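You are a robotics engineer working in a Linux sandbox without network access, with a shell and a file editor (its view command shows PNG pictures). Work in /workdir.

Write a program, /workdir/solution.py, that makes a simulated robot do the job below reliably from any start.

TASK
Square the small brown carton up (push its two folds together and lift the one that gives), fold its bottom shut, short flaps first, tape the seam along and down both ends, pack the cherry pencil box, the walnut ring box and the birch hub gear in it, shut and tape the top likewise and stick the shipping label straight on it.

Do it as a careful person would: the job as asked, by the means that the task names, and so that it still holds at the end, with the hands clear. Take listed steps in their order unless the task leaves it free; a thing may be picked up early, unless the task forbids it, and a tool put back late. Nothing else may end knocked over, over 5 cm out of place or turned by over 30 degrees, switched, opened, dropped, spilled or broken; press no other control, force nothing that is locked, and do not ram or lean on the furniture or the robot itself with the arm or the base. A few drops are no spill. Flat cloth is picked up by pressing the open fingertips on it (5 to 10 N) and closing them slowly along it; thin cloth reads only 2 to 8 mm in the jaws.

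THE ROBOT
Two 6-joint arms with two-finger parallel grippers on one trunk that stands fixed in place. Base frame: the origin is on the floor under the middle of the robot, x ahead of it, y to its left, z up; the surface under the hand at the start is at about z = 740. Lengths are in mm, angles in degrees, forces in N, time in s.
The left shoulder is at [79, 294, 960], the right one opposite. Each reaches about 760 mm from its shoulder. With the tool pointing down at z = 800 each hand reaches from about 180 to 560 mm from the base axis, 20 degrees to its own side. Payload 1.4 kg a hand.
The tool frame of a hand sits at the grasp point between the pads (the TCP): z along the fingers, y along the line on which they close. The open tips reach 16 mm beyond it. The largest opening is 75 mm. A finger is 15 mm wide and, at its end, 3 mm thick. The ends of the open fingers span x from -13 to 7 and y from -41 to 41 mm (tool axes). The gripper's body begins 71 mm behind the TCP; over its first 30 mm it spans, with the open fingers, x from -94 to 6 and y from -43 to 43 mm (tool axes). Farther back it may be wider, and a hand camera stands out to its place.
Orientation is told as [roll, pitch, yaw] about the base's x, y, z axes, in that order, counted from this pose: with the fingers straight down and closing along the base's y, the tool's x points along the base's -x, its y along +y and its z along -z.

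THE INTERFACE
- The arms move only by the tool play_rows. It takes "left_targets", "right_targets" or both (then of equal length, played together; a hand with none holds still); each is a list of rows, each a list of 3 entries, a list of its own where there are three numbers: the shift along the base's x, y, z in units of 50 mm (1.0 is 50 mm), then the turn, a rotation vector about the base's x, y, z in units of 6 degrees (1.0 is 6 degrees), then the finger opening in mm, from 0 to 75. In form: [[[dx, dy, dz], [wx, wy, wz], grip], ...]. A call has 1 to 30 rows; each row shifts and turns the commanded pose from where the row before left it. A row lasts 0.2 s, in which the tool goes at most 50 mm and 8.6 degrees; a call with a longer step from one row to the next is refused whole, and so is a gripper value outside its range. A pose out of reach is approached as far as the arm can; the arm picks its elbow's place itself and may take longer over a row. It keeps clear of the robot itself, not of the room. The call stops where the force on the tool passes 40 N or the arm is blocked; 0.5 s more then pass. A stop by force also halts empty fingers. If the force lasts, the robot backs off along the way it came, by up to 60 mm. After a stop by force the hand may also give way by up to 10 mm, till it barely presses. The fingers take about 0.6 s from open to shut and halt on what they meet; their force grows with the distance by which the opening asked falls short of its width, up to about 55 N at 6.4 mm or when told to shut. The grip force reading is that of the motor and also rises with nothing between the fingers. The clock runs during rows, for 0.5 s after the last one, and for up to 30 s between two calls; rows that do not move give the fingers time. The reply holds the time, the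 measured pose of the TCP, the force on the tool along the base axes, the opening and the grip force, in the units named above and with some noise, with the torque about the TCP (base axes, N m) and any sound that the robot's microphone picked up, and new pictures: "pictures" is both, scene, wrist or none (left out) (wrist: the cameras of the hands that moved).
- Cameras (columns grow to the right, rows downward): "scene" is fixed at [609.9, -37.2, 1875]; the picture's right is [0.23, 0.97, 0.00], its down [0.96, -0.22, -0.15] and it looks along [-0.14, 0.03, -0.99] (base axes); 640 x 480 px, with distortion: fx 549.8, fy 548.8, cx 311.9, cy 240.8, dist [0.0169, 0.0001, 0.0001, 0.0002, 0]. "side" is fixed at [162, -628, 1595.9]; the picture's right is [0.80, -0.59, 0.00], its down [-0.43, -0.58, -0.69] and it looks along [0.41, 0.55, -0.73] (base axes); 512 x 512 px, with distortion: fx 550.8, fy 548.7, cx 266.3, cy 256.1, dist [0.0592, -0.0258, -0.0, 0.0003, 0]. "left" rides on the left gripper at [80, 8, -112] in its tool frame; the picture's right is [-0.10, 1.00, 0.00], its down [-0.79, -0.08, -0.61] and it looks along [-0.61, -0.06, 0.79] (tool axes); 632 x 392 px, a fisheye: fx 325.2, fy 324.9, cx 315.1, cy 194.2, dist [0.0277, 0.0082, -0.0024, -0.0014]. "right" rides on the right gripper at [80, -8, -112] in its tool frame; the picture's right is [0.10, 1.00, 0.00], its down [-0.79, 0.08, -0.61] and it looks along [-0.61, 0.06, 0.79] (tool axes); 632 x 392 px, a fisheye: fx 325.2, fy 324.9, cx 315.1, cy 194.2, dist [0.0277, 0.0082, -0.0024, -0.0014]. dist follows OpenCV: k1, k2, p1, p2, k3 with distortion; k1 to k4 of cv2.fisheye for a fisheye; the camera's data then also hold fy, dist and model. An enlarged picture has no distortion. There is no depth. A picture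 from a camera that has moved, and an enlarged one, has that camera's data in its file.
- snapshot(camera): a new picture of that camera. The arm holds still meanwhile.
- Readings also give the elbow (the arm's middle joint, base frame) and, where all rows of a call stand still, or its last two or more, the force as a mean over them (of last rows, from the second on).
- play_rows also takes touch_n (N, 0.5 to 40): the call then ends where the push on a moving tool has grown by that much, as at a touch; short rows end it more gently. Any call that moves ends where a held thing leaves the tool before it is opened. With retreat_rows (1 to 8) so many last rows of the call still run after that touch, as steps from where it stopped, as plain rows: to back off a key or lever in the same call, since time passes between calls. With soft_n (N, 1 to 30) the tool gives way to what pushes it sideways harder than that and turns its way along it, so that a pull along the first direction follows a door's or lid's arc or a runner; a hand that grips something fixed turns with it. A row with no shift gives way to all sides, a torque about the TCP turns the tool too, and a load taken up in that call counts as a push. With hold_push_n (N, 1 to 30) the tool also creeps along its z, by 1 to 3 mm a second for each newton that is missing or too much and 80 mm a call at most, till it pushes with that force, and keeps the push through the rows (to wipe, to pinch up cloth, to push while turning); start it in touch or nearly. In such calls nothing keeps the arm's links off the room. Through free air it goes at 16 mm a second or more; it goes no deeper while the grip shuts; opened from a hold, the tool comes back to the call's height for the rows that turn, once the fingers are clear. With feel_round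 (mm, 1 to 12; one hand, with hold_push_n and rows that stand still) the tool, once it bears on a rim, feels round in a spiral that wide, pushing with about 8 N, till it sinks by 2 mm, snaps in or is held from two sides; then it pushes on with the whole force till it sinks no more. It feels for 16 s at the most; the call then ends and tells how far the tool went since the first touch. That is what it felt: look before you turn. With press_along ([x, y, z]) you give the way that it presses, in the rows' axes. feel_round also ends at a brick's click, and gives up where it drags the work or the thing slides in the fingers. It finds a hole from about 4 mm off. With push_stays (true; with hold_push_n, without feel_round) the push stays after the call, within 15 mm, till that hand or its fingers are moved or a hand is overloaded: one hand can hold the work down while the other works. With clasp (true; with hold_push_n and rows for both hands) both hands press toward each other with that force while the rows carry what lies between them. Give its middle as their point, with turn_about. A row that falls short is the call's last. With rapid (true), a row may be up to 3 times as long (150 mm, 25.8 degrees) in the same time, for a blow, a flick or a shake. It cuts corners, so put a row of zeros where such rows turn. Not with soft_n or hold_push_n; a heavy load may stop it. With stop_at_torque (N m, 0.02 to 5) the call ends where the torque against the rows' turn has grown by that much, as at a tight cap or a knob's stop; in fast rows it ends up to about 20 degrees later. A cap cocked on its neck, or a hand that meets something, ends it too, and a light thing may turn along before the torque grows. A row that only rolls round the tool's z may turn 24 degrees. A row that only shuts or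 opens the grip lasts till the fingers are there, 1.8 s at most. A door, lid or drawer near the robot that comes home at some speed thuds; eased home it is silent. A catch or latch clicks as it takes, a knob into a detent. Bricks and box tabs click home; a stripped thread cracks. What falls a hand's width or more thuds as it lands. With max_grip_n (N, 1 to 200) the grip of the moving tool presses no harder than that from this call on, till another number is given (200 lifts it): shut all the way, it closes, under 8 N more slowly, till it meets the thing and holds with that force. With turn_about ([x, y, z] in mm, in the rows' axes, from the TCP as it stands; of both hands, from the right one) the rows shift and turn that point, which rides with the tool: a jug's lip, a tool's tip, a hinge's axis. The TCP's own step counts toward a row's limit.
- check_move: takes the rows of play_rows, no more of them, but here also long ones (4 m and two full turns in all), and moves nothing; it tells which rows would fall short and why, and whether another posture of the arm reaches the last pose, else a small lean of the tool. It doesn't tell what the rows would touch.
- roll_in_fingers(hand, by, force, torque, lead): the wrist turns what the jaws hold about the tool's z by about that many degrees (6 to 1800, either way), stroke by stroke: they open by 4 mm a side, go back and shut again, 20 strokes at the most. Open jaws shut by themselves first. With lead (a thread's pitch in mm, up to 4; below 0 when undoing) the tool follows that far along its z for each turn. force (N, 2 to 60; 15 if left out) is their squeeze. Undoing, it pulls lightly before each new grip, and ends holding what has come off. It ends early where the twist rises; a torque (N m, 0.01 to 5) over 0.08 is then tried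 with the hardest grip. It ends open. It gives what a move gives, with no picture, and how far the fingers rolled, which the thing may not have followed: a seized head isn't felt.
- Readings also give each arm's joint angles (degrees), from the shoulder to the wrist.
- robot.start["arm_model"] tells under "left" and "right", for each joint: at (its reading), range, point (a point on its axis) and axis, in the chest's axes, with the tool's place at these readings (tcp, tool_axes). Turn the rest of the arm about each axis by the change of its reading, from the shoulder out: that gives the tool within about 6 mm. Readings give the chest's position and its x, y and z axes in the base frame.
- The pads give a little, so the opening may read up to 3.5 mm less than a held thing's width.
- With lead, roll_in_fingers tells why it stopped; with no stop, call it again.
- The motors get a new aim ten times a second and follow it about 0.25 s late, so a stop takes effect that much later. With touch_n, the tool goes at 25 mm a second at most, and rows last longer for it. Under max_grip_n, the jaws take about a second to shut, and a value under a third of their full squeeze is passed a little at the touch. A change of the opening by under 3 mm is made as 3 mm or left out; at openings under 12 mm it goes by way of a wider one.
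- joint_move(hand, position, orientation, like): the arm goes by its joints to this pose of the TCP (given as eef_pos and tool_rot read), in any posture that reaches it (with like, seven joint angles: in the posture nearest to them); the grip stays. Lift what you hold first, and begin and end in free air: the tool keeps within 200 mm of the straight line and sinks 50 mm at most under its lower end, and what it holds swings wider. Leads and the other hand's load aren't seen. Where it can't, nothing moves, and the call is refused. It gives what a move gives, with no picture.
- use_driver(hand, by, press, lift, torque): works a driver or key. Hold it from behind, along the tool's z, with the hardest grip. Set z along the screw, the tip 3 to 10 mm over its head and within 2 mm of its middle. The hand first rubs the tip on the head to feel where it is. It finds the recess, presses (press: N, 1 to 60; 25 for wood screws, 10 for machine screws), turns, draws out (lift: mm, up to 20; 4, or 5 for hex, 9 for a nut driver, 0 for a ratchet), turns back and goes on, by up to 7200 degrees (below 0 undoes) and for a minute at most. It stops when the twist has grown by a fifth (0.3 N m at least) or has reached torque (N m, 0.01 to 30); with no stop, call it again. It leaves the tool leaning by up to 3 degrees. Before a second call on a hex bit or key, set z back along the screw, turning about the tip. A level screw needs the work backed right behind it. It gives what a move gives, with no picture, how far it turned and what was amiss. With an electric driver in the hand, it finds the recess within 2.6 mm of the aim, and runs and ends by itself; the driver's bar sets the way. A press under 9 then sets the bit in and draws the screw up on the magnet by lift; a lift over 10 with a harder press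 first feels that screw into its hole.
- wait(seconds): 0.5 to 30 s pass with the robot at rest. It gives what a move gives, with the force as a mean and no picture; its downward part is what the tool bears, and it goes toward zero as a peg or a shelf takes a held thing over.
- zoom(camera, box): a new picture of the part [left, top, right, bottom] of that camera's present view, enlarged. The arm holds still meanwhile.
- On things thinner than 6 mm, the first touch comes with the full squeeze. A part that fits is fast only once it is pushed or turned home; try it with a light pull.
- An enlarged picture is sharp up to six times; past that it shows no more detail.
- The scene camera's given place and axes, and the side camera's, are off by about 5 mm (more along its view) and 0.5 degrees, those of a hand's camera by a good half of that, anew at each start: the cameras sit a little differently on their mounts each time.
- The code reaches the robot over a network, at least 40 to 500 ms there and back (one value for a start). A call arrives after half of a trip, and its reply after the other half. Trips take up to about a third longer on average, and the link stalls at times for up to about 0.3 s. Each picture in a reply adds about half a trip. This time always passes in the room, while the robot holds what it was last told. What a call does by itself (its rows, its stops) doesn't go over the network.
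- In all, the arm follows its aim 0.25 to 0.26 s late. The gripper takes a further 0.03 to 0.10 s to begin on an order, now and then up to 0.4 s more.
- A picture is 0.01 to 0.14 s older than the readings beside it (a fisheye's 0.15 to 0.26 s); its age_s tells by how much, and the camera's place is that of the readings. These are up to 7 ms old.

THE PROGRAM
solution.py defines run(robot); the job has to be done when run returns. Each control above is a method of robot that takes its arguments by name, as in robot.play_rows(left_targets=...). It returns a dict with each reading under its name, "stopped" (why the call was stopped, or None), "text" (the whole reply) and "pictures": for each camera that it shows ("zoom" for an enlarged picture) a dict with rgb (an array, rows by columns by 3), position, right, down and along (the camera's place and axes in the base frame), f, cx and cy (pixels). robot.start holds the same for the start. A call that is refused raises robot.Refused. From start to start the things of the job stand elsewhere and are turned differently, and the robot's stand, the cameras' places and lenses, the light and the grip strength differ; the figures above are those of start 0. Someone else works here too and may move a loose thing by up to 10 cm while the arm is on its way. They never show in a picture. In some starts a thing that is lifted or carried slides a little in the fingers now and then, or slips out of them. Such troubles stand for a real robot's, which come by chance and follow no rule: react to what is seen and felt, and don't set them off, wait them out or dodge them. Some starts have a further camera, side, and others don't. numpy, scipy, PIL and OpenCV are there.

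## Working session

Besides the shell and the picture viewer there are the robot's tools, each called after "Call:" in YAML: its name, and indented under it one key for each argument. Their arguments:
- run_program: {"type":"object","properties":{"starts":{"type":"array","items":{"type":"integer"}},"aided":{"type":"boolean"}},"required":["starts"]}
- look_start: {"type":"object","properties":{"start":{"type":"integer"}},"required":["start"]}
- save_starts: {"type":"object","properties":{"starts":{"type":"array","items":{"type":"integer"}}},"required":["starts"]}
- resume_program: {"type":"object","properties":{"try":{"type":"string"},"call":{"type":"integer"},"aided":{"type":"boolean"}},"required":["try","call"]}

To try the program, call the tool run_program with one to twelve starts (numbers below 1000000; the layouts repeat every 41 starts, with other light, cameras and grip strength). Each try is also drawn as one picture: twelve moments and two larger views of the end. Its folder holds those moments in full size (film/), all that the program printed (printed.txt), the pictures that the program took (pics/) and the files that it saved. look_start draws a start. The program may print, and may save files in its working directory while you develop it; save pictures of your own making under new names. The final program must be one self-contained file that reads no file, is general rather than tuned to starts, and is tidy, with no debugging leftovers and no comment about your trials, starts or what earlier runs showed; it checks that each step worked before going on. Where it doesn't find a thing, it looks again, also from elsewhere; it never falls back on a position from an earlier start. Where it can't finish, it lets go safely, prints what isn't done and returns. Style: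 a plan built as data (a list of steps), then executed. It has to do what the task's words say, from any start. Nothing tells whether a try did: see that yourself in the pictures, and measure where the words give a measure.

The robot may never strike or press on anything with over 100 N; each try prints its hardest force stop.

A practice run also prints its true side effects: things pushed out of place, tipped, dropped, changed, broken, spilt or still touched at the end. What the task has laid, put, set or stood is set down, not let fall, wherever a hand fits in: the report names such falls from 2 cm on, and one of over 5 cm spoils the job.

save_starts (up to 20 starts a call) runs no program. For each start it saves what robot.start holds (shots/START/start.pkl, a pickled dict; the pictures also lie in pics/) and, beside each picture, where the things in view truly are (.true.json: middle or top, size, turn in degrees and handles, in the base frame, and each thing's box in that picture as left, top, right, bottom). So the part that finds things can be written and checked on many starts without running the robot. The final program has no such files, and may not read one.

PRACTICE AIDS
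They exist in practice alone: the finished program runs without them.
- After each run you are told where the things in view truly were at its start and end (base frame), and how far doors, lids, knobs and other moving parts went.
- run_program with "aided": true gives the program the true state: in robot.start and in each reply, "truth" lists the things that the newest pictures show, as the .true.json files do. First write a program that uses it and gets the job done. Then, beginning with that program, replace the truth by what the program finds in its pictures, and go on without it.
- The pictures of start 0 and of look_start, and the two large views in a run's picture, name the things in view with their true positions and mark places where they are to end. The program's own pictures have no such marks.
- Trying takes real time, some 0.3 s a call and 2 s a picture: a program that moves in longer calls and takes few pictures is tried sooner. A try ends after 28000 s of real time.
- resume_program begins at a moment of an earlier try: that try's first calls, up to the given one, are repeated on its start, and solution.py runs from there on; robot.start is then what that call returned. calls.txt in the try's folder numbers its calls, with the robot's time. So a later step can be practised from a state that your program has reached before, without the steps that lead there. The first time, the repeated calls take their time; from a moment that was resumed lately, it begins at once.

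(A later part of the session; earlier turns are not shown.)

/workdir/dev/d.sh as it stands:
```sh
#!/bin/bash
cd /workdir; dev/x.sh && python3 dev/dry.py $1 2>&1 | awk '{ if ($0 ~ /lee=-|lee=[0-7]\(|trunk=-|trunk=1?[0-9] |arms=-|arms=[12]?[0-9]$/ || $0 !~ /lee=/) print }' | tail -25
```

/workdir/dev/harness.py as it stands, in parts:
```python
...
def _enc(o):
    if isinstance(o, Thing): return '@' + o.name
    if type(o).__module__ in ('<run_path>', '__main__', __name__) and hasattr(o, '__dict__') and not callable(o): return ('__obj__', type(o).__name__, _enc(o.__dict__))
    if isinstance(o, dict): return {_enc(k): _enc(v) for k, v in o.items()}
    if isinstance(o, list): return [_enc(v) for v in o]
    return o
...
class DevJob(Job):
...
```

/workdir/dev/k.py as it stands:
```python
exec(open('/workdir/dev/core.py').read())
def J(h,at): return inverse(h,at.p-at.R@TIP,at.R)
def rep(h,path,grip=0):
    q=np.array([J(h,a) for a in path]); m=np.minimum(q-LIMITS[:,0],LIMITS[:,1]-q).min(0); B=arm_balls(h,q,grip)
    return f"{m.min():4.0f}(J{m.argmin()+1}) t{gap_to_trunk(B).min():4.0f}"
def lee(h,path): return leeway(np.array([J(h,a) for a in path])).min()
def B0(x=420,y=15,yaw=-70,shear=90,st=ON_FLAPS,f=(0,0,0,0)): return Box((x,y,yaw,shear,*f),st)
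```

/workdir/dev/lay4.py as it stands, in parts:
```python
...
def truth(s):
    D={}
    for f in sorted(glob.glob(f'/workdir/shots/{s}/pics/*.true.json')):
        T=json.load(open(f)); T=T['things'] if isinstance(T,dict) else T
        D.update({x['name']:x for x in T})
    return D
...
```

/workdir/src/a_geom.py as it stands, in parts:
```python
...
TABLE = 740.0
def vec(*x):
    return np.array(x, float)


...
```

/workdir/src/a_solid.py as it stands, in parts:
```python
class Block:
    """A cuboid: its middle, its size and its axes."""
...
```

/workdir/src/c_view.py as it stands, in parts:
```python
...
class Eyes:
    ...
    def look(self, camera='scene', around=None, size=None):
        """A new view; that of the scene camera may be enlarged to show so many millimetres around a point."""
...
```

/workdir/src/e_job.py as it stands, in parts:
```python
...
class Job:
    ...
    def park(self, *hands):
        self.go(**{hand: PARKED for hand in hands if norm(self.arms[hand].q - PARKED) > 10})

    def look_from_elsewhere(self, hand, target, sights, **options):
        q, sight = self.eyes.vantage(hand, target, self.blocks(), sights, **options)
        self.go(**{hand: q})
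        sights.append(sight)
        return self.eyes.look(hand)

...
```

View /workdir/dev/m0.png

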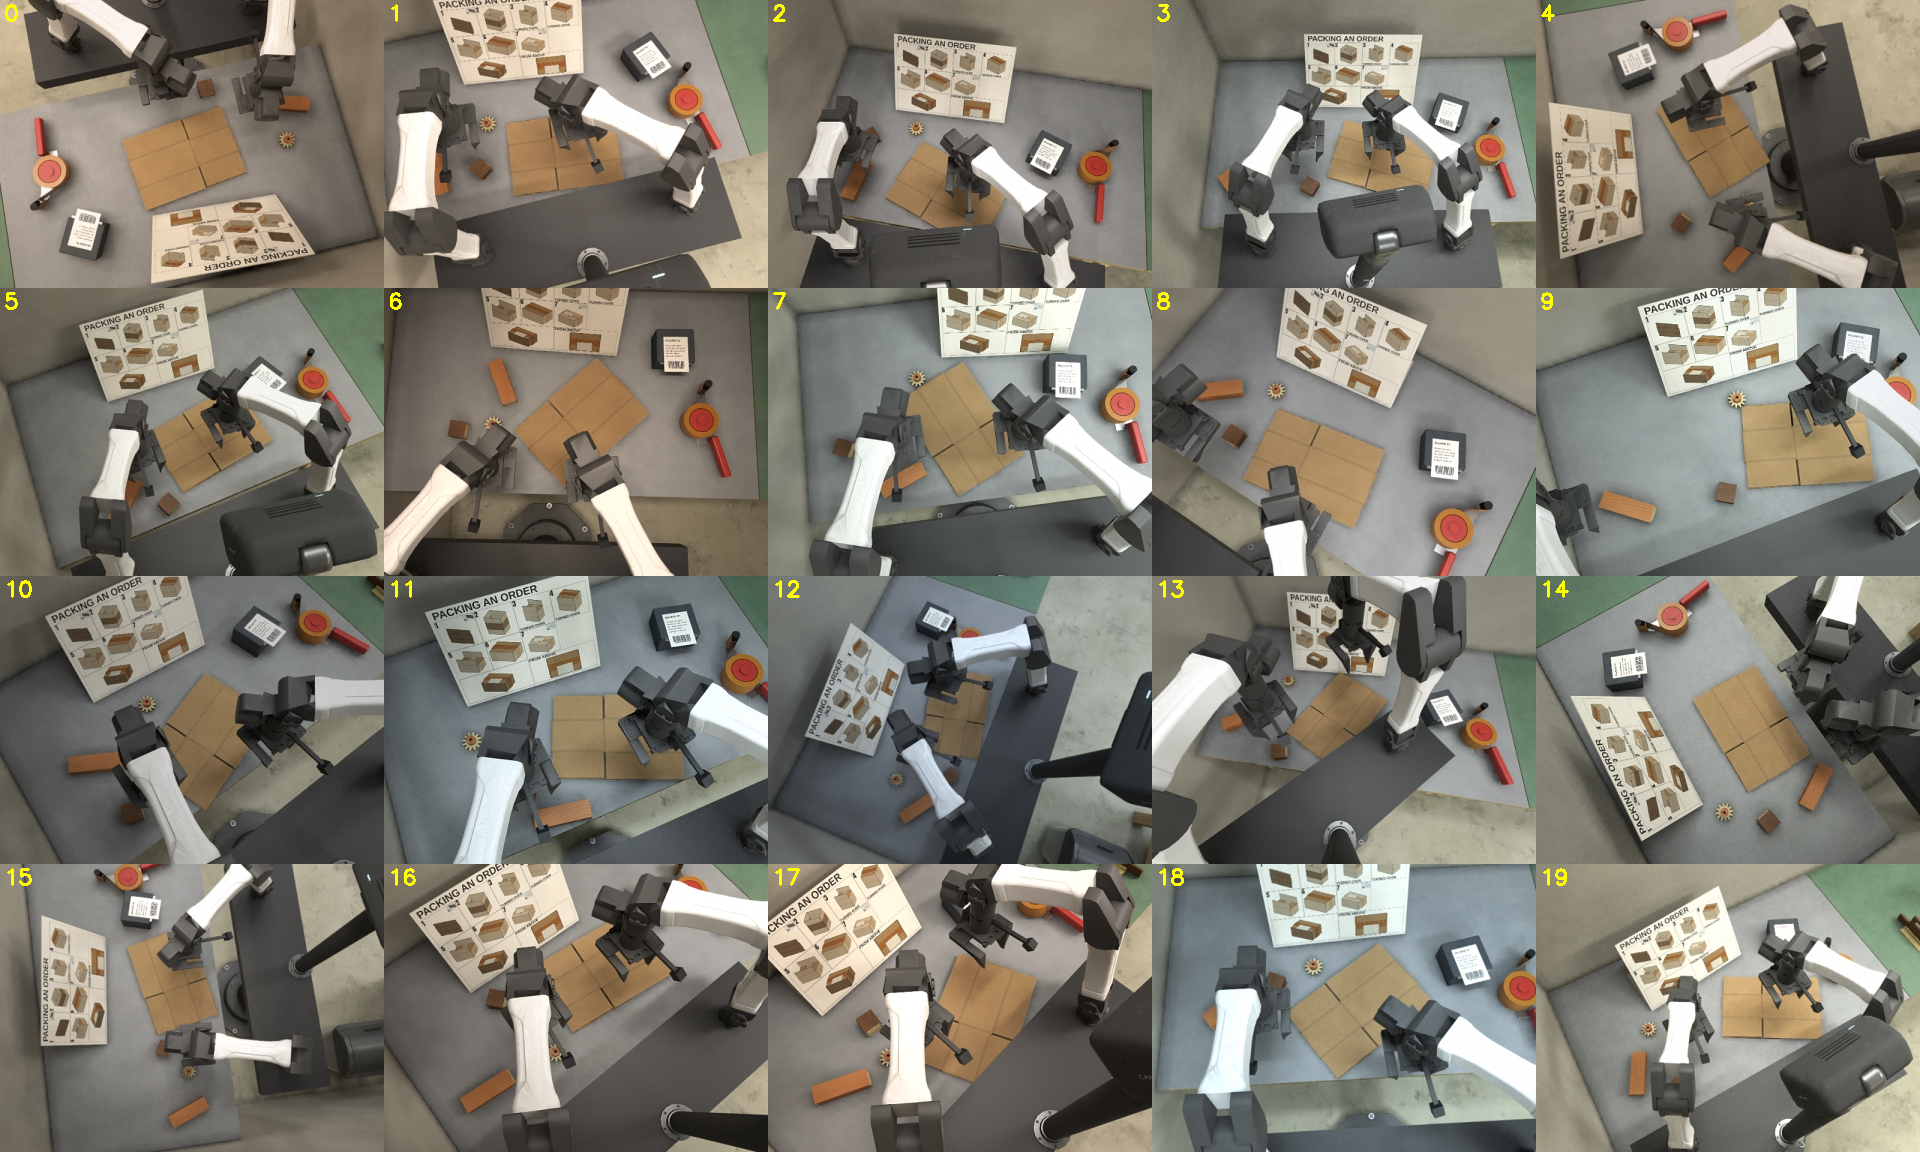

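```bash
cd /workdir; cat dev/dry.py dev/lay4.py dev/x.sh; cp dev/e.py dev/e_label.py
cat > dev/e.py <<'EOF'
def exp(robot):
    j = DevJob(robot); b=j.rig; V={}
    j.park(LEFT,RIGHT)
    def keep(n,v): V[n]=dict(v.__dict__, rgb=v.rgb.astype(np.uint8), images={}) if v else None
    for c in ('scene',LEFT,RIGHT): keep(c,j.eyes.look(c))
    T=b.truth()
    j.fixtures=[Block((860,0,880),(600,2000,300)),Block((400,680,1000),(1600,400,1600))]
    for k,(h,p) in enumerate(((LEFT,(380,320)),(LEFT,(560,150)),(RIGHT,(380,-500)),(RIGHT,(560,-300)))):
        keep(f'w{k}',j.look_from_elsewhere(h,vec(*p,TABLE),[],distance=(430,560),height=(50,85))); T.update(b.truth())
        if k%2: j.park(h)
    for k,x in T.items():
        if 'centre' in x and any(w in k for w in ('pencil','ring box','gear')): keep('z'+k,j.eyes.look(around=vec(*x['centre']),size=300))
    pickle.dump(_enc(dict(views=V,arms=j.arms,truth=T)),open('survey.pkl','wb'))
EOF
dev/d.sh 22
```

```text
import sys,os,pickle,builtins
os.makedirs('/tmp/dry',exist_ok=True); os.chdir('/tmp/dry')
G={'__name__':'dry','DRY':True}; exec(compile(open('/workdir/solution.py').read(),'solution.py','exec'),G); globals().update({k:v for k,v in G.items() if k not in('print','__name__')})
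G['print']=lambda *a: None; G['DRY']=True
class Fake:
    start=pickle.load(open(f'/workdir/shots/{sys.argv[1] if len(sys.argv)>1 else 22}/start.pkl','rb')); Refused=RuntimeError
def play(s,paths,pictures='none',**kw):
    fr=[f for f in traceback.extract_stack() if f.filename=='solution.py']; fr=fr[min(1,len(fr)-1)] if fr[min(1,len(fr)-1)].name not in ('move','go','park','travel','glide') else fr[0]; o=f"{fr.name}:{fr.lineno} "; B={}
    for h in HANDS:
        a=s.arms[h]; path=paths.get(h,[a.goal]); q=np.array([a.joints(at) for at in path]); B[h]=arm_balls(h,q,path[-1].grip); q0=q-a.error[:6]
        if h in paths:
            m=np.minimum(q0-LIMITS[:,0],LIMITS[:,1]-q0).min(0); o+=f"{h[0]} n={len(q)} lee={m.min():.0f}(J{m.argmin()+1}) trunk={gap_to_trunk(B[h]).min():.0f} table={(B[h][...,2]-B[h][...,3]).min()-740:.0f} dq={np.abs(np.diff(np.vstack([a.q,q]),axis=0)).max():.0f} | "
            for at in path: a.sent=a.command(at)
            a.reading=forward(h,a.q-a.error[:6]-a.error[6:12]-a.give)[:2]; a.width=max(a.grip,2.6); G["holds_it"]=lambda *a:True
    print(o+f"arms={gap_between(B[LEFT],B[RIGHT]).min():.0f}"); return {'stopped':None,'text':''}
D=G['DevRig']; D.play=play; D.dlook=lambda *a:None; D.carton=lambda *a:None; D.keep=lambda s:None
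L0=G['exp'].__code__.co_firstlineno-1
G['exp'](Fake())
exec(open('/workdir/dev/k.py').read())
import json,glob
def truth(s):
    D={}
    for f in sorted(glob.glob(f'/workdir/shots/{s}/pics/*.true.json')):
        T=json.load(open(f)); T=T['things'] if isinstance(T,dict) else T
        D.update({x['name']:x for x in T})
    return D
def places(s):
    D=truth(s); return {t:vec(*x['centre'][:2],x['yaw']+90*(t is LABEL)) for t in (*ITEMS,LABEL) for k,x in D.items() if t.name in k and 'feeder' not in k}
if __name__=='__main__':
    k=1.; im=np.full((760,1300,3),255,np.uint8); P=lambda p:(int((650-p[1])*k),int((860-p[0])*k))
    def rect(b,col,t=1): cv2.polylines(im,[np.array([P(b.points(vec(a,c,0))) for a,c in ((1,1),(1,-1),(-1,-1),(-1,1))])],True,col,t)
    for g in range(-600,900,100):
        cv2.line(im,P((g,700)),P((g,-700)),(225,)*3); cv2.line(im,P((0,g)),P((900,g)),(225,)*3); cv2.putText(im,str(g),P((g,645)),0,.4,(0,0,0)); cv2.putText(im,str(g),P((845,g)),0,.4,(0,0,0))
    for s in range(40):
        p=places(s)
        for t,col in ((PENCIL_BOX,(0,0,220)),(RING_BOX,(0,130,0)),(GEAR,(220,0,0)),(LABEL,(150,0,150))):
            if t is GEAR: cv2.circle(im,P(p[t]),27,col)
            else: rect(t.model(p[t])[0],col)
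            cv2.putText(im,str(s),P(p[t]+(-4,7,0)),0,.38,col)
    rect(lying(432,-55,-39,(226,156,1)),(0,0,0),2); rect(lying(415,15,-80,(226,156,1)),(0,0,0),2)
    for r in (300,400,500): cv2.circle(im,P((60,300)),r,(0,180,255))
    cv2.imwrite('/workdir/dev/t.png',im)
#!/bin/bash
cd /workdir; cat src/[a-z]_*.py dev/harness.py dev/e.py > solution.py; python3 -m py_compile solution.py
```

Call:
run_program:
  starts: [13,2,3,7,12,15,16,19,35,9]
  aided: true

```text
start 13: the program ran to its end; ended at 34 s after 24 calls; force stops 0; side effects: none; picture: runs/079_start13/film.png
truly, at the start (base frame, mm): small brown carton middle [279.0, -177.0, 742.0], turned -73.0 degrees; cherry pencil box middle [512.0, 75.0, 757.0], turned -103.0 degrees; small brown carton inside top [236.0, -190.0, 818.0], turned -73.0 degrees; walnut ring box middle [302.0, 22.0, 760.0], turned -117.0 degrees; birch hub gear middle [572.0, -170.0, 754.0], turned -34.0 degrees; shipping label middle [51.0, -570.0, 815.0], turned -110.0 degrees; small brown carton back wall middle [323.0, -320.0, 751.0], turned to 178.0 degrees (shut 90.0, open 0.0); small brown carton right wall middle [333.0, -354.0, 744.0], turned to 2.0 degrees (shut 90.0, open 0.0); small brown carton back bottom flap middle [238.0, -346.0, 751.0], turned to 0.0 degrees (shut 90.0, open 0.0); small brown carton right bottom flap middle [252.0, -378.0, 744.0], turned to -0.0 degrees (shut 90.0, open 0.0); small brown carton back top flap middle [408.0, -294.0, 751.0], turned to 0.0 degrees (shut 90.0, open 0.0); small brown carton right top flap middle [414.0, -329.0, 744.0], turned to -0.0 degrees (shut 90.0, open 0.0); small brown carton left wall middle [269.0, -143.0, 748.0], turned to 2.0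 degrees (shut 90.0, open 0.0); small brown carton left top flap middle [350.0, -118.0, 748.0], turned to 0.0 degrees (shut 90.0, open 0.0); small brown carton left bottom flap middle [187.0, -168.0, 748.0], turned to 0.0 degrees (shut 90.0, open 0.0); small brown carton front top flap middle [364.0, -151.0, 742.0], turned to 0.0 degrees (shut 90.0, open 0.0)
truly, at the end (base frame, mm): small brown carton middle [279.0, -177.0, 742.0], turned -73.0 degrees; cherry pencil box middle [512.0, 75.0, 757.0], turned -103.0 degrees; small brown carton inside top [236.0, -190.0, 818.0], turned -73.0 degrees; walnut ring box middle [302.0, 22.0, 760.0], turned -117.0 degrees; birch hub gear middle [572.0, -170.0, 754.0], turned -34.0 degrees; shipping label middle [51.0, -570.0, 815.0], turned -110.0 degrees; small brown carton back wall middle [323.0, -320.0, 751.0], turned to 178.0 degrees (shut 90.0, open 0.0); small brown carton right wall middle [333.0, -354.0, 744.0], turned to 2.0 degrees (shut 90.0, open 0.0); small brown carton back bottom flap middle [238.0, -346.0, 751.0], turned to 0.0 degrees (shut 90.0, open 0.0); small brown carton back top flap middle [408.0, -294.0, 751.0], turned to 0.0 degrees (shut 90.0, open 0.0); small brown carton right bottom flap middle [252.0, -378.0, 744.0], turned to -0.0 degrees (shut 90.0, open 0.0); small brown carton right top flap middle [414.0, -329.0, 744.0], turned to -0.0 degrees (shut 90.0, open 0.0); carton leaflet middle [551.0, -445.0, 873.0], turned -131.0 degrees; small brown carton front bottom flap middle [194.0, -203.0, 742.0], turned to 0.0 degrees (shut 90.0, open 0.0); small brown carton front top flap middle [364.0, -151.0, 742.0], turned to 0.0 degrees (shut 90.0, open 0.0); small brown carton left wall middle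 [269.0, -143.0, 748.0], turned to 2.0 degrees (shut 90.0, open 0.0)
truly, parts that move: small brown carton back wall turns from 90 (shut) to 0 (open) degrees: 178 at the start, 178 to 178 on the way, 178 at the end; small brown carton right wall turns from 90 (shut) to 0 (open) degrees: 2 at the start, 2 to 2 on the way, 2 at the end; small brown carton back bottom flap turns from 90 (shut) to 0 (open) degrees: 0 at the start, 0 to 0 on the way, 0 at the end; small brown carton right bottom flap turns from 90 (shut) to 0 (open) degrees: -0 at the start, -0 to -0 on the way, -0 at the end; small brown carton back top flap turns from 90 (shut) to 0 (open) degrees: 0 at the start, 0 to 0 on the way, 0 at the end; small brown carton right top flap turns from 90 (shut) to 0 (open) degrees: -0 at the start, -0 to -0 on the way, -0 at the end; small brown carton left wall turns from 90 (shut) to 0 (open) degrees: 2 at the start, 2 to 2 on the way, 2 at the end; small brown carton left top flap turns from 90 (shut) to 0 (open) degrees: 0 at the start, 0 to 0 on the way, 0 at the end

start 2: the program ran to its end; ended at 35 s after 24 calls; force stops 0; side effects: none; picture: runs/079_start2/film.png
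truly, at the start (base frame, mm): cherry pencil box middle [321.0, 398.0, 757.0], turned 171.0 degrees; small brown carton inside top [319.0, 160.0, 818.0], turned -110.0 degrees; walnut ring box middle [491.0, 391.0, 760.0], turned -44.0 degrees; birch hub gear middle [561.0, 238.0, 754.0], turned 69.0 degrees; shipping label middle [506.0, -244.0, 815.0], turned -110.0 degrees; small brown carton back wall middle [311.0, 4.0, 751.0], turned to 178.0 degrees (shut 90.0, open 0.0); small brown carton back bottom flap middle [227.0, 33.0, 751.0], turned to 0.0 degrees (shut 90.0, open 0.0); small brown carton back top flap middle [394.0, -26.0, 751.0], turned to 0.0 degrees (shut 90.0, open 0.0); small brown carton left bottom flap middle [293.0, 207.0, 748.0], turned to 0.0 degrees (shut 90.0, open 0.0); small brown carton front bottom flap middle [277.0, 175.0, 742.0], turned to 0.0 degrees (shut 90.0, open 0.0); small brown carton left wall middle [373.0, 178.0, 748.0], turned to 2.0 degrees (shut 90.0, open 0.0); small brown carton front top flap middle [445.0, 115.0, 742.0], turned to 0.0 degrees (shut 90.0, open 0.0); small brown carton left top flap middle [453.0, 150.0, 748.0], turned to 0.0 degrees (shut 90.0, open 0.0); label feeder middle [530.0, -253.0, 777.0], turned -110.0 degrees
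truly, at the end (base frame, mm): cherry pencil box middle [321.0, 398.0, 757.0], turned 171.0 degrees; small brown carton inside top [319.0, 160.0, 818.0], turned -110.0 degrees; walnut ring box middle [491.0, 391.0, 760.0], turned -44.0 degrees; birch hub gear middle [561.0, 238.0, 754.0], turned 69.0 degrees; shipping label middle [506.0, -244.0, 815.0], turned -110.0 degrees; red tape gun middle [471.0, -426.0, 769.0], turned -2.0 degrees; small brown carton left bottom flap middle [293.0, 207.0, 748.0], turned to 0.0 degrees (shut 90.0, open 0.0); label feeder middle [530.0, -253.0, 777.0], turned -110.0 degrees; small brown carton left wall middle [373.0, 178.0, 748.0], turned to 2.0 degrees (shut 90.0, open 0.0); small brown carton front bottom flap middle [277.0, 175.0, 742.0], turned to 0.0 degrees (shut 90.0, open 0.0); small brown carton left top flap middle [453.0, 150.0, 748.0], turned to 0.0 degrees (shut 90.0, open 0.0); small brown carton front top flap middle [445.0, 115.0, 742.0], turned to 0.0 degrees (shut 90.0, open 0.0); small brown carton right top flap middle [379.0, -58.0, 744.0], turned to -0.0 degrees (shut 90.0, open 0.0)
truly, parts that move: small brown carton back wall turns from 90 (shut) to 0 (open) degrees: 178 at the start, 178 to 178 on the way, 178 at the end; small brown carton back bottom flap turns from 90 (shut) to 0 (open) degrees: 0 at the start, 0 to 0 on the way, 0 at the end; small brown carton back top flap turns from 90 (shut) to 0 (open) degrees: 0 at the start, 0 to 0 on the way, 0 at the end; small brown carton left bottom flap turns from 90 (shut) to 0 (open) degrees: 0 at the start, 0 to 0 on the way, 0 at the end; small brown carton front bottom flap turns from 90 (shut) to 0 (open) degrees: 0 at the start, 0 to 0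 on the way, 0 at the end; small brown carton left wall turns from 90 (shut) to 0 (open) degrees: 2 at the start, 2 to 2 on the way, 2 at the end; small brown carton front top flap turns from 90 (shut) to 0 (open) degrees: 0 at the start, 0 to 0 on the way, 0 at the end; small brown carton left top flap turns from 90 (shut) to 0 (open) degrees: 0 at the start, 0 to 0 on the way, 0 at the end

start 3: the program ran to its end; ended at 28 s after 24 calls; force stops 0; side effects: none; picture: runs/079_start3/film.png
truly, at the start (base frame, mm): cherry pencil box middle [276.0, 434.0, 757.0], turned -144.0 degrees; small brown carton inside top [365.0, -25.0, 818.0], turned -108.0 degrees; walnut ring box middle [281.0, 162.0, 760.0], turned -30.0 degrees; birch hub gear middle [506.0, 142.0, 754.0], turned 6.0 degrees; shipping label middle [536.0, -362.0, 815.0], turned -112.0 degrees; small brown carton back bottom flap middle [278.0, -155.0, 751.0], turned to 0.0 degrees (shut 90.0, open 0.0); small brown carton front bottom flap middle [323.0, -12.0, 742.0], turned to 0.0 degrees (shut 90.0, open 0.0); small brown carton back wall middle [363.0, -182.0, 751.0], turned to 178.0 degrees (shut 90.0, open 0.0); small brown carton left bottom flap middle [337.0, 20.0, 748.0], turned to 0.0 degrees (shut 90.0, open 0.0); small brown carton right bottom flap middle [271.0, -189.0, 744.0], turned to -0.0 degrees (shut 90.0, open 0.0); small brown carton left wall middle [418.0, -5.0, 748.0], turned to 2.0 degrees (shut 90.0, open 0.0); small brown carton right wall middle [352.0, -215.0, 744.0], turned to 2.0 degrees (shut 90.0, open 0.0); small brown carton back top flap middle [447.0, -208.0, 751.0], turned to 0.0 degrees (shut 90.0, open 0.0); small brown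 carton front top flap middle [493.0, -65.0, 742.0], turned to 0.0 degrees (shut 90.0, open 0.0); small brown carton left top flap middle [499.0, -31.0, 748.0], turned to 0.0 degrees (shut 90.0, open 0.0); small brown carton right top flap middle [433.0, -241.0, 744.0], turned to -0.0 degrees (shut 90.0, open 0.0)
truly, at the end (base frame, mm): small brown carton middle [408.0, -39.0, 742.0], turned -108.0 degrees; cherry pencil box middle [276.0, 434.0, 757.0], turned -144.0 degrees; small brown carton inside top [365.0, -25.0, 818.0], turned -108.0 degrees; walnut ring box middle [281.0, 162.0, 760.0], turned -30.0 degrees; birch hub gear middle [506.0, 142.0, 754.0], turned 6.0 degrees; shipping label middle [536.0, -362.0, 815.0], turned -112.0 degrees; red tape gun middle [374.0, -519.0, 769.0], turned 9.0 degrees; small brown carton right wall middle [352.0, -215.0, 744.0], turned to 2.0 degrees (shut 90.0, open 0.0); small brown carton right top flap middle [433.0, -241.0, 744.0], turned to -0.0 degrees (shut 90.0, open 0.0); small brown carton back wall middle [363.0, -182.0, 751.0], turned to 178.0 degrees (shut 90.0, open 0.0); small brown carton right bottom flap middle [271.0, -189.0, 744.0], turned to -0.0 degrees (shut 90.0, open 0.0); small brown carton back top flap middle [447.0, -208.0, 751.0], turned to 0.0 degrees (shut 90.0, open 0.0); small brown carton back bottom flap middle [278.0, -155.0, 751.0], turned to 0.0 degrees (shut 90.0, open 0.0); label feeder middle [560.0, -372.0, 777.0], turned -112.0 degrees
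truly, parts that move: small brown carton back bottom flap turns from 90 (shut) to 0 (open) degrees: 0 at the start, 0 to 0 on the way, 0 at the end; small brown carton front bottom flap turns from 90 (shut) to 0 (open) degrees: 0 at the start, 0 to 0 on the way, 0 at the end; small brown carton back wall turns from 90 (shut) to 0 (open) degrees: 178 at the start, 178 to 178 on the way, 178 at the end; small brown carton left bottom flap turns from 90 (shut) to 0 (open) degrees: 0 at the start, 0 to 0 on the way, 0 at the end; small brown carton right bottom flap turns from 90 (shut) to 0 (open) degrees: -0 at the start, -0 to -0 on the way, -0 at the end; small brown carton left wall turns from 90 (shut) to 0 (open) degrees: 2 at the start, 2 to 2 on the way, 2 at the end; small brown carton right wall turns from 90 (shut) to 0 (open) degrees: 2 at the start, 2 to 2 on the way, 2 at the end; small brown carton back top flap turns from 90 (shut) to 0 (open) degrees: 0 at the start, 0 to 0 on the way, 0 at the end

start 7: the program ran to its end; ended at 31 s after 24 calls; force stops 0; side effects: none; picture: runs/079_start7/film.png
truly, at the start (base frame, mm): small brown carton middle [365.0, 12.0, 742.0], turned 25.0 degrees; cherry pencil box middle [290.0, 245.0, 757.0], turned -68.0 degrees; small brown carton inside top [384.0, -28.0, 818.0], turned 25.0 degrees; walnut ring box middle [412.0, 417.0, 760.0], turned 66.0 degrees; birch hub gear middle [614.0, 164.0, 754.0], turned -164.0 degrees; shipping label middle [526.0, -303.0, 815.0], turned -100.0 degrees; small brown carton left bottom flap middle [369.0, -80.0, 748.0], turned to 0.0 degrees (shut 90.0, open 0.0); small brown carton left wall middle [333.0, -2.0, 748.0], turned to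 2.0 degrees (shut 90.0, open 0.0); small brown carton front bottom flap middle [402.0, -68.0, 742.0], turned to 0.0 degrees (shut 90.0, open 0.0); small brown carton front top flap middle [328.0, 93.0, 742.0], turned to 0.0 degrees (shut 90.0, open 0.0); small brown carton back top flap middle [464.0, 156.0, 751.0], turned to 0.0 degrees (shut 90.0, open 0.0); small brown carton left top flap middle [297.0, 75.0, 748.0], turned to 0.0 degrees (shut 90.0, open 0.0); small brown carton back wall middle [501.0, 75.0, 751.0], turned to 178.0 degrees (shut 90.0, open 0.0); small brown carton back bottom flap middle [538.0, -5.0, 751.0], turned to 0.0 degrees (shut 90.0, open 0.0); small brown carton right bottom flap middle [568.0, 13.0, 744.0], turned to -0.0 degrees (shut 90.0, open 0.0); label feeder middle [551.0, -308.0, 777.0], turned -100.0 degrees
truly, at the end (base frame, mm): cherry pencil box middle [290.0, 245.0, 757.0], turned -68.0 degrees; small brown carton inside top [384.0, -28.0, 818.0], turned 25.0 degrees; walnut ring box middle [412.0, 417.0, 760.0], turned 66.0 degrees; birch hub gear middle [614.0, 164.0, 754.0], turned -164.0 degrees; shipping label middle [526.0, -303.0, 815.0], turned -100.0 degrees; red tape gun middle [395.0, -476.0, 769.0], turned 2.0 degrees; label feeder middle [551.0, -308.0, 777.0], turned -100.0 degrees; small brown carton back top flap middle [464.0, 156.0, 751.0], turned to 0.0 degrees (shut 90.0, open 0.0); small brown carton front top flap middle [328.0, 93.0, 742.0], turned to 0.0 degrees (shut 90.0, open 0.0); small brown carton left bottom flap middle [369.0, -80.0, 748.0], turned to 0.0 degrees (shut 90.0, open 0.0); small brown carton left top flap middle [297.0, 75.0, 748.0], turned to 0.0 degrees (shut 90.0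, open 0.0); small brown carton front bottom flap middle [402.0, -68.0, 742.0], turned to 0.0 degrees (shut 90.0, open 0.0)
truly, parts that move: small brown carton left bottom flap turns from 90 (shut) to 0 (open) degrees: 0 at the start, 0 to 0 on the way, 0 at the end; small brown carton left wall turns from 90 (shut) to 0 (open) degrees: 2 at the start, 2 to 2 on the way, 2 at the end; small brown carton front bottom flap turns from 90 (shut) to 0 (open) degrees: 0 at the start, 0 to 0 on the way, 0 at the end; small brown carton front top flap turns from 90 (shut) to 0 (open) degrees: 0 at the start, 0 to 0 on the way, 0 at the end; small brown carton back top flap turns from 90 (shut) to 0 (open) degrees: 0 at the start, 0 to 0 on the way, 0 at the end; small brown carton left top flap turns from 90 (shut) to 0 (open) degrees: 0 at the start, 0 to 0 on the way, 0 at the end; small brown carton back wall turns from 90 (shut) to 0 (open) degrees: 178 at the start, 178 to 178 on the way, 178 at the end; small brown carton back bottom flap turns from 90 (shut) to 0 (open) degrees: 0 at the start, 0 to 0 on the way, 0 at the end

start 12: the program ran to its end; ended at 32 s after 24 calls; force stops 0; side effects: none; picture: runs/079_start12/film.png
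truly, at the start (base frame, mm): small brown carton middle [302.0, -55.0, 742.0], turned -78.0 degrees; cherry pencil box middle [311.0, 286.0, 757.0], turned -125.0 degrees; small brown carton inside top [258.0, -64.0, 818.0], turned -78.0 degrees; walnut ring box middle [242.0, 129.0, 760.0], turned 155.0 degrees; birch hub gear middle [437.0, 222.0, 754.0], turned 91.0 degrees; shipping label middle [537.0, -467.0, 815.0], turned -94.0 degrees; small brown carton left top flap middle [377.0, -3.0, 748.0], turned to 0.0 degrees (shut 90.0, open 0.0); small brown carton left wall middle [294.0, -20.0, 748.0], turned to 2.0 degrees (shut 90.0, open 0.0); small brown carton front top flap middle [388.0, -36.0, 742.0], turned to 0.0 degrees (shut 90.0, open 0.0); small brown carton back wall middle [332.0, -201.0, 751.0], turned to 178.0 degrees (shut 90.0, open 0.0); small brown carton left bottom flap middle [211.0, -38.0, 748.0], turned to 0.0 degrees (shut 90.0, open 0.0); small brown carton back bottom flap middle [245.0, -220.0, 751.0], turned to 0.0 degrees (shut 90.0, open 0.0); small brown carton back top flap middle [419.0, -183.0, 751.0], turned to 0.0 degrees (shut 90.0, open 0.0); small brown carton right wall middle [340.0, -236.0, 744.0], turned to 2.0 degrees (shut 90.0, open 0.0); small brown carton front bottom flap middle [215.0, -73.0, 742.0], turned to 0.0 degrees (shut 90.0, open 0.0); small brown carton right bottom flap middle [256.0, -253.0, 744.0], turned to -0.0 degrees (shut 90.0, open 0.0)
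truly, at the end (base frame, mm): small brown carton middle [302.0, -55.0, 742.0], turned -78.0 degrees; cherry pencil box middle [311.0, 286.0, 757.0], turned -125.0 degrees; small brown carton inside top [258.0, -64.0, 818.0], turned -78.0 degrees; walnut ring box middle [242.0, 129.0, 760.0], turned 155.0 degrees; birch hub gear middle [437.0, 222.0, 754.0], turned 91.0 degrees; shipping label middle [537.0, -467.0, 815.0], turned -94.0 degrees; red tape gun middle [342.0, -452.0, 769.0], turned -1.0 degrees; small brown carton right wall middle [340.0, -236.0, 744.0], turned to 2.0 degrees (shut 90.0, open 0.0); small brown carton right bottom flap middle [256.0, -253.0, 744.0], turned to -0.0 degrees (shut 90.0, open 0.0); small brown carton back wall middle [332.0, -201.0, 751.0], turned to 178.0 degrees (shut 90.0, open 0.0); small brown carton back bottom flap middle [245.0, -220.0, 751.0], turned to 0.0 degrees (shut 90.0, open 0.0); small brown carton right top flap middle [423.0, -218.0, 744.0], turned to -0.0 degrees (shut 90.0, open 0.0); small brown carton back top flap middle [419.0, -183.0, 751.0], turned to 0.0 degrees (shut 90.0, open 0.0); label feeder middle [563.0, -469.0, 777.0], turned -94.0 degrees; small brown carton front bottom flap middle [215.0, -73.0, 742.0], turned to 0.0 degrees (shut 90.0, open 0.0); small brown carton front top flap middle [388.0, -36.0, 742.0], turned to 0.0 degrees (shut 90.0, open 0.0)
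truly, parts that move: small brown carton left top flap turns from 90 (shut) to 0 (open) degrees: 0 at the start, 0 to 0 on the way, 0 at the end; small brown carton left wall turns from 90 (shut) to 0 (open) degrees: 2 at the start, 2 to 2 on the way, 2 at the end; small brown carton front top flap turns from 90 (shut) to 0 (open) degrees: 0 at the start, 0 to 0 on the way, 0 at the end; small brown carton back wall turns from 90 (shut) to 0 (open) degrees: 178 at the start, 178 to 178 on the way, 178 at the end; small brown carton left bottom flap turns from 90 (shut) to 0 (open) degrees: 0 at the start, 0 to 0 on the way, 0 at the end; small brown carton back bottom flap turns from 90 (shut) to 0 (open) degrees: 0 at the start, 0 to 0 on the way, 0 at the end; small brown carton back top flap turns from 90 (shut) to 0 (open) degrees: 0 at the start, 0 to 0 on the way, 0 at the end; small brown carton right wall turns from 90 (shut) to 0 (open) degrees: 2 at the start, 2 to 2 on the way, 2 at the end

start 15: the program ran to its end; ended at 30 s after 24 calls; force stops 0; side effects: none; picture: runs/079_start15/film.png
truly, at the start (base frame, mm): small brown carton middle [404.0, 39.0, 742.0], turned -79.0 degrees; cherry pencil box middle [427.0, 469.0, 757.0], turned 21.0 degrees; small brown carton inside top [360.0, 31.0, 818.0], turned -79.0 degrees; walnut ring box middle [486.0, 224.0, 760.0], turned -32.0 degrees; birch hub gear middle [406.0, 321.0, 754.0], turned -99.0 degrees; shipping label middle [485.0, -312.0, 815.0], turned -106.0 degrees; small brown carton back bottom flap middle [345.0, -125.0, 751.0], turned to 0.0 degrees (shut 90.0, open 0.0); small brown carton right bottom flap middle [356.0, -159.0, 744.0], turned to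 -0.0 degrees (shut 90.0, open 0.0); small brown carton back wall middle [433.0, -108.0, 751.0], turned to 178.0 degrees (shut 90.0, open 0.0); small brown carton front bottom flap middle [317.0, 22.0, 742.0], turned to 0.0 degrees (shut 90.0, open 0.0); small brown carton left bottom flap middle [314.0, 57.0, 748.0], turned to 0.0 degrees (shut 90.0, open 0.0); small brown carton right wall middle [439.0, -143.0, 744.0], turned to 2.0 degrees (shut 90.0, open 0.0); small brown carton left wall middle [397.0, 74.0, 748.0], turned to 2.0 degrees (shut 90.0, open 0.0); small brown carton back top flap middle [520.0, -91.0, 751.0], turned to 0.0 degrees (shut 90.0, open 0.0); small brown carton front top flap middle [491.0, 56.0, 742.0], turned to 0.0 degrees (shut 90.0, open 0.0); small brown carton left top flap middle [480.0, 90.0, 748.0], turned to 0.0 degrees (shut 90.0, open 0.0)
truly, at the end (base frame, mm): small brown carton middle [404.0, 39.0, 742.0], turned -79.0 degrees; cherry pencil box middle [427.0, 469.0, 757.0], turned 21.0 degrees; small brown carton inside top [360.0, 31.0, 818.0], turned -79.0 degrees; walnut ring box middle [486.0, 224.0, 760.0], turned -32.0 degrees; birch hub gear middle [406.0, 321.0, 754.0], turned -99.0 degrees; shipping label middle [485.0, -312.0, 815.0], turned -106.0 degrees; label feeder middle [510.0, -319.0, 777.0], turned -106.0 degrees; red tape gun middle [500.0, -468.0, 769.0], turned 13.0 degrees; small brown carton right bottom flap middle [356.0, -159.0, 744.0], turned to -0.0 degrees (shut 90.0, open 0.0); small brown carton back bottom flap middle [345.0, -125.0, 751.0], turned to 0.0 degrees (shut 90.0, open 0.0); small brown carton right wall middle [439.0, -143.0, 744.0], turned to 2.0 degrees (shut 90.0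, open 0.0); small brown carton back wall middle [433.0, -108.0, 751.0], turned to 178.0 degrees (shut 90.0, open 0.0); small brown carton left wall middle [397.0, 74.0, 748.0], turned to 2.0 degrees (shut 90.0, open 0.0); small brown carton left bottom flap middle [314.0, 57.0, 748.0], turned to 0.0 degrees (shut 90.0, open 0.0); small brown carton left top flap middle [480.0, 90.0, 748.0], turned to 0.0 degrees (shut 90.0, open 0.0)
truly, parts that move: small brown carton back bottom flap turns from 90 (shut) to 0 (open) degrees: 0 at the start, 0 to 0 on the way, 0 at the end; small brown carton right bottom flap turns from 90 (shut) to 0 (open) degrees: -0 at the start, -0 to -0 on the way, -0 at the end; small brown carton back wall turns from 90 (shut) to 0 (open) degrees: 178 at the start, 178 to 178 on the way, 178 at the end; small brown carton front bottom flap turns from 90 (shut) to 0 (open) degrees: 0 at the start, 0 to 0 on the way, 0 at the end; small brown carton left bottom flap turns from 90 (shut) to 0 (open) degrees: 0 at the start, 0 to 0 on the way, 0 at the end; small brown carton right wall turns from 90 (shut) to 0 (open) degrees: 2 at the start, 2 to 2 on the way, 2 at the end; small brown carton left wall turns from 90 (shut) to 0 (open) degrees: 2 at the start, 2 to 2 on the way, 2 at the end; small brown carton back top flap turns from 90 (shut) to 0 (open) degrees: 0 at the start, 0 to 0 on the way, 0 at the end

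start 16: the program ran to its end; ended at 33 s after 24 calls; force stops 0; side effects: none; picture: runs/079_start16/film.png
truly, at the start (base frame, mm): small brown carton middle [422.0, -75.0, 742.0], turned -97.0 degrees; cherry pencil box middle [329.0, 339.0, 757.0], turned -96.0 degrees; small brown carton inside top [377.0, -69.0, 818.0], turned -97.0 degrees; walnut ring box middle [532.0, 164.0, 760.0], turned 42.0 degrees; birch hub gear middle [297.0, 123.0, 754.0], turned 56.0 degrees; shipping label middle [451.0, -416.0, 815.0], turned -83.0 degrees; small brown carton back bottom flap middle [314.0, -212.0, 751.0], turned to 0.0 degrees (shut 90.0, open 0.0); small brown carton front bottom flap middle [334.0, -64.0, 742.0], turned to 0.0 degrees (shut 90.0, open 0.0); small brown carton left bottom flap middle [342.0, -29.0, 748.0], turned to 0.0 degrees (shut 90.0, open 0.0); small brown carton back wall middle [403.0, -224.0, 751.0], turned to 178.0 degrees (shut 90.0, open 0.0); small brown carton left wall middle [426.0, -40.0, 748.0], turned to 2.0 degrees (shut 90.0, open 0.0); small brown carton back top flap middle [491.0, -235.0, 751.0], turned to 0.0 degrees (shut 90.0, open 0.0); small brown carton front top flap middle [510.0, -86.0, 742.0], turned to 0.0 degrees (shut 90.0, open 0.0); small brown carton left top flap middle [510.0, -51.0, 748.0], turned to 0.0 degrees (shut 90.0, open 0.0); label feeder middle [476.0, -413.0, 777.0], turned -83.0 degrees; carton leaflet middle [695.0, 1.0, 873.0], turned -92.0 degrees
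truly, at the end (base frame, mm): small brown carton middle [422.0, -75.0, 742.0], turned -97.0 degrees; cherry pencil box middle [329.0, 339.0, 757.0], turned -96.0 degrees; small brown carton inside top [377.0, -69.0, 818.0], turned -97.0 degrees; walnut ring box middle [532.0, 164.0, 760.0], turned 42.0 degrees; birch hub gear middle [297.0, 123.0, 754.0], turned 56.0 degrees; shipping label middle [451.0, -416.0, 815.0], turned -83.0 degrees; label feeder middle [476.0, -413.0, 777.0], turned -83.0 degrees; small brown carton right bottom flap middle [314.0, -248.0, 744.0], turned to -0.0 degrees (shut 90.0, open 0.0); small brown carton back bottom flap middle [314.0, -212.0, 751.0], turned to 0.0 degrees (shut 90.0, open 0.0); small brown carton back wall middle [403.0, -224.0, 751.0], turned to 178.0 degrees (shut 90.0, open 0.0); red tape gun middle [394.0, -542.0, 769.0], turned 0.0 degrees; small brown carton back top flap middle [491.0, -235.0, 751.0], turned to 0.0 degrees (shut 90.0, open 0.0); small brown carton front bottom flap middle [334.0, -64.0, 742.0], turned to 0.0 degrees (shut 90.0, open 0.0)
truly, parts that move: small brown carton back bottom flap turns from 90 (shut) to 0 (open) degrees: 0 at the start, 0 to 0 on the way, 0 at the end; small brown carton front bottom flap turns from 90 (shut) to 0 (open) degrees: 0 at the start, 0 to 0 on the way, 0 at the end; small brown carton left bottom flap turns from 90 (shut) to 0 (open) degrees: 0 at the start, 0 to 0 on the way, 0 at the end; small brown carton back wall turns from 90 (shut) to 0 (open) degrees: 178 at the start, 178 to 178 on the way, 178 at the end; small brown carton left wall turns from 90 (shut) to 0 (open) degrees: 2 at the start, 2 to 2 on the way, 2 at the end; small brown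 carton back top flap turns from 90 (shut) to 0 (open) degrees: 0 at the start, 0 to 0 on the way, 0 at the end; small brown carton front top flap turns from 90 (shut) to 0 (open) degrees: 0 at the start, 0 to 0 on the way, 0 at the end; small brown carton left top flap turns from 90 (shut) to 0 (open) degrees: 0 at the start, 0 to 0 on the way, 0 at the end

start 19: the program ran to its end; ended at 27 s after 24 calls; force stops 0; side effects: none; picture: runs/079_start19/film.png
truly, at the start (base frame, mm): cherry pencil box middle [381.0, 326.0, 757.0], turned -28.0 degrees; small brown carton inside top [372.0, -130.0, 818.0], turned -121.0 degrees; walnut ring box middle [274.0, 215.0, 760.0], turned 105.0 degrees; birch hub gear middle [516.0, 223.0, 754.0], turned 151.0 degrees; shipping label middle [575.0, -403.0, 815.0], turned -116.0 degrees; small brown carton back bottom flap middle [257.0, -236.0, 751.0], turned to 0.0 degrees (shut 90.0, open 0.0); small brown carton right bottom flap middle [242.0, -268.0, 744.0], turned to -0.0 degrees (shut 90.0, open 0.0); small brown carton back wall middle [333.0, -282.0, 751.0], turned to 178.0 degrees (shut 90.0, open 0.0); small brown carton left bottom flap middle [356.0, -79.0, 748.0], turned to 0.0 degrees (shut 90.0, open 0.0); small brown carton front bottom flap middle [334.0, -107.0, 742.0], turned to 0.0 degrees (shut 90.0, open 0.0); small brown carton right wall middle [315.0, -312.0, 744.0], turned to 2.0 degrees (shut 90.0, open 0.0); small brown carton left wall middle [429.0, -123.0, 748.0], turned to 2.0 degrees (shut 90.0, open 0.0); small brown carton back top flap middle [409.0, -328.0, 751.0], turned to 0.0 degrees (shut 90.0, open 0.0); small brown carton right top flap middle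 [388.0, -356.0, 744.0], turned to -0.0 degrees (shut 90.0, open 0.0); small brown carton front top flap middle [486.0, -199.0, 742.0], turned to 0.0 degrees (shut 90.0, open 0.0); small brown carton left top flap middle [501.0, -167.0, 748.0], turned to 0.0 degrees (shut 90.0, open 0.0)
truly, at the end (base frame, mm): small brown carton middle [410.0, -153.0, 742.0], turned -121.0 degrees; cherry pencil box middle [381.0, 326.0, 757.0], turned -28.0 degrees; small brown carton inside top [372.0, -130.0, 818.0], turned -121.0 degrees; walnut ring box middle [274.0, 215.0, 760.0], turned 105.0 degrees; birch hub gear middle [516.0, 223.0, 754.0], turned 151.0 degrees; shipping label middle [575.0, -403.0, 815.0], turned -116.0 degrees; small brown carton back wall middle [333.0, -282.0, 751.0], turned to 178.0 degrees (shut 90.0, open 0.0); small brown carton right wall middle [315.0, -312.0, 744.0], turned to 2.0 degrees (shut 90.0, open 0.0); small brown carton back top flap middle [409.0, -328.0, 751.0], turned to 0.0 degrees (shut 90.0, open 0.0); small brown carton right top flap middle [388.0, -356.0, 744.0], turned to -0.0 degrees (shut 90.0, open 0.0); small brown carton back bottom flap middle [257.0, -236.0, 751.0], turned to 0.0 degrees (shut 90.0, open 0.0); small brown carton right bottom flap middle [242.0, -268.0, 744.0], turned to -0.0 degrees (shut 90.0, open 0.0); red tape gun middle [339.0, -544.0, 769.0], turned 17.0 degrees; small brown carton front top flap middle [486.0, -199.0, 742.0], turned to 0.0 degrees (shut 90.0, open 0.0); label feeder middle [599.0, -415.0, 777.0], turned -116.0 degrees; small brown carton left wall middle [429.0, -123.0, 748.0], turned to 2.0 degrees (shut 90.0, open 0.0)
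truly, parts that move: small brown carton back bottom flap turns from 90 (shut) to 0 (open) degrees: 0 at the start, 0 to 0 on the way, 0 at the end; small brown carton right bottom flap turns from 90 (shut) to 0 (open) degrees: -0 at the start, -0 to -0 on the way, -0 at the end; small brown carton back wall turns from 90 (shut) to 0 (open) degrees: 178 at the start, 178 to 178 on the way, 178 at the end; small brown carton left bottom flap turns from 90 (shut) to 0 (open) degrees: 0 at the start, 0 to 0 on the way, 0 at the end; small brown carton front bottom flap turns from 90 (shut) to 0 (open) degrees: 0 at the start, 0 to 0 on the way, 0 at the end; small brown carton right wall turns from 90 (shut) to 0 (open) degrees: 2 at the start, 2 to 2 on the way, 2 at the end; small brown carton left wall turns from 90 (shut) to 0 (open) degrees: 2 at the start, 2 to 2 on the way, 2 at the end; small brown carton back top flap turns from 90 (shut) to 0 (open) degrees: 0 at the start, 0 to 0 on the way, 0 at the end

start 35: the program ran to its end; ended at 28 s after 24 calls; force stops 0; side effects: none; picture: runs/079_start35/film.png
truly, at the start (base frame, mm): cherry pencil box middle [352.0, 231.0, 757.0], turned 83.0 degrees; small brown carton inside top [482.0, -63.0, 818.0], turned -107.0 degrees; walnut ring box middle [491.0, 343.0, 760.0], turned 18.0 degrees; birch hub gear middle [699.0, -42.0, 754.0], turned -149.0 degrees; shipping label middle [695.0, -389.0, 815.0], turned -96.0 degrees; small brown carton back bottom flap middle [396.0, -194.0, 751.0], turned to 0.0 degrees (shut 90.0, open 0.0); small brown carton right bottom flap middle [390.0, -228.0, 744.0], turned to -0.0 degrees (shut 90.0, open 0.0); small brown carton left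 bottom flap middle [453.0, -17.0, 748.0], turned to 0.0 degrees (shut 90.0, open 0.0); small brown carton front bottom flap middle [439.0, -50.0, 742.0], turned to 0.0 degrees (shut 90.0, open 0.0); small brown carton back wall middle [482.0, -219.0, 751.0], turned to 178.0 degrees (shut 90.0, open 0.0); small brown carton right wall middle [472.0, -253.0, 744.0], turned to 2.0 degrees (shut 90.0, open 0.0); small brown carton left wall middle [534.0, -42.0, 748.0], turned to 2.0 degrees (shut 90.0, open 0.0); small brown carton back top flap middle [567.0, -244.0, 751.0], turned to 0.0 degrees (shut 90.0, open 0.0); small brown carton right top flap middle [553.0, -277.0, 744.0], turned to -0.0 degrees (shut 90.0, open 0.0); small brown carton front top flap middle [609.0, -101.0, 742.0], turned to 0.0 degrees (shut 90.0, open 0.0); small brown carton left top flap middle [616.0, -66.0, 748.0], turned to 0.0 degrees (shut 90.0, open 0.0)
truly, at the end (base frame, mm): small brown carton middle [524.0, -75.0, 742.0], turned -107.0 degrees; cherry pencil box middle [352.0, 231.0, 757.0], turned 83.0 degrees; small brown carton inside top [482.0, -63.0, 818.0], turned -107.0 degrees; walnut ring box middle [491.0, 343.0, 760.0], turned 18.0 degrees; birch hub gear middle [699.0, -42.0, 754.0], turned -149.0 degrees; shipping label middle [695.0, -389.0, 815.0], turned -96.0 degrees; small brown carton right bottom flap middle [390.0, -228.0, 744.0], turned to -0.0 degrees (shut 90.0, open 0.0); small brown carton back bottom flap middle [396.0, -194.0, 751.0], turned to 0.0 degrees (shut 90.0, open 0.0); small brown carton right wall middle [472.0, -253.0, 744.0], turned to 2.0 degrees (shut 90.0, open 0.0); small brown carton back wall middle [482.0, -219.0, 751.0],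 turned to 178.0 degrees (shut 90.0, open 0.0); small brown carton right top flap middle [553.0, -277.0, 744.0], turned to -0.0 degrees (shut 90.0, open 0.0); small brown carton back top flap middle [567.0, -244.0, 751.0], turned to 0.0 degrees (shut 90.0, open 0.0)
truly, parts that move: small brown carton back bottom flap turns from 90 (shut) to 0 (open) degrees: 0 at the start, 0 to 0 on the way, 0 at the end; small brown carton right bottom flap turns from 90 (shut) to 0 (open) degrees: -0 at the start, -0 to -0 on the way, -0 at the end; small brown carton left bottom flap turns from 90 (shut) to 0 (open) degrees: 0 at the start, 0 to 0 on the way, 0 at the end; small brown carton front bottom flap turns from 90 (shut) to 0 (open) degrees: 0 at the start, 0 to 0 on the way, 0 at the end; small brown carton back wall turns from 90 (shut) to 0 (open) degrees: 178 at the start, 178 to 178 on the way, 178 at the end; small brown carton right wall turns from 90 (shut) to 0 (open) degrees: 2 at the start, 2 to 2 on the way, 2 at the end; small brown carton left wall turns from 90 (shut) to 0 (open) degrees: 2 at the start, 2 to 2 on the way, 2 at the end; small brown carton back top flap turns from 90 (shut) to 0 (open) degrees: 0 at the start, 0 to 0 on the way, 0 at the end

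start 9: the program ran to its end; ended at 30 s after 24 calls; force stops 0; side effects: none; picture: runs/079_start9/film.png
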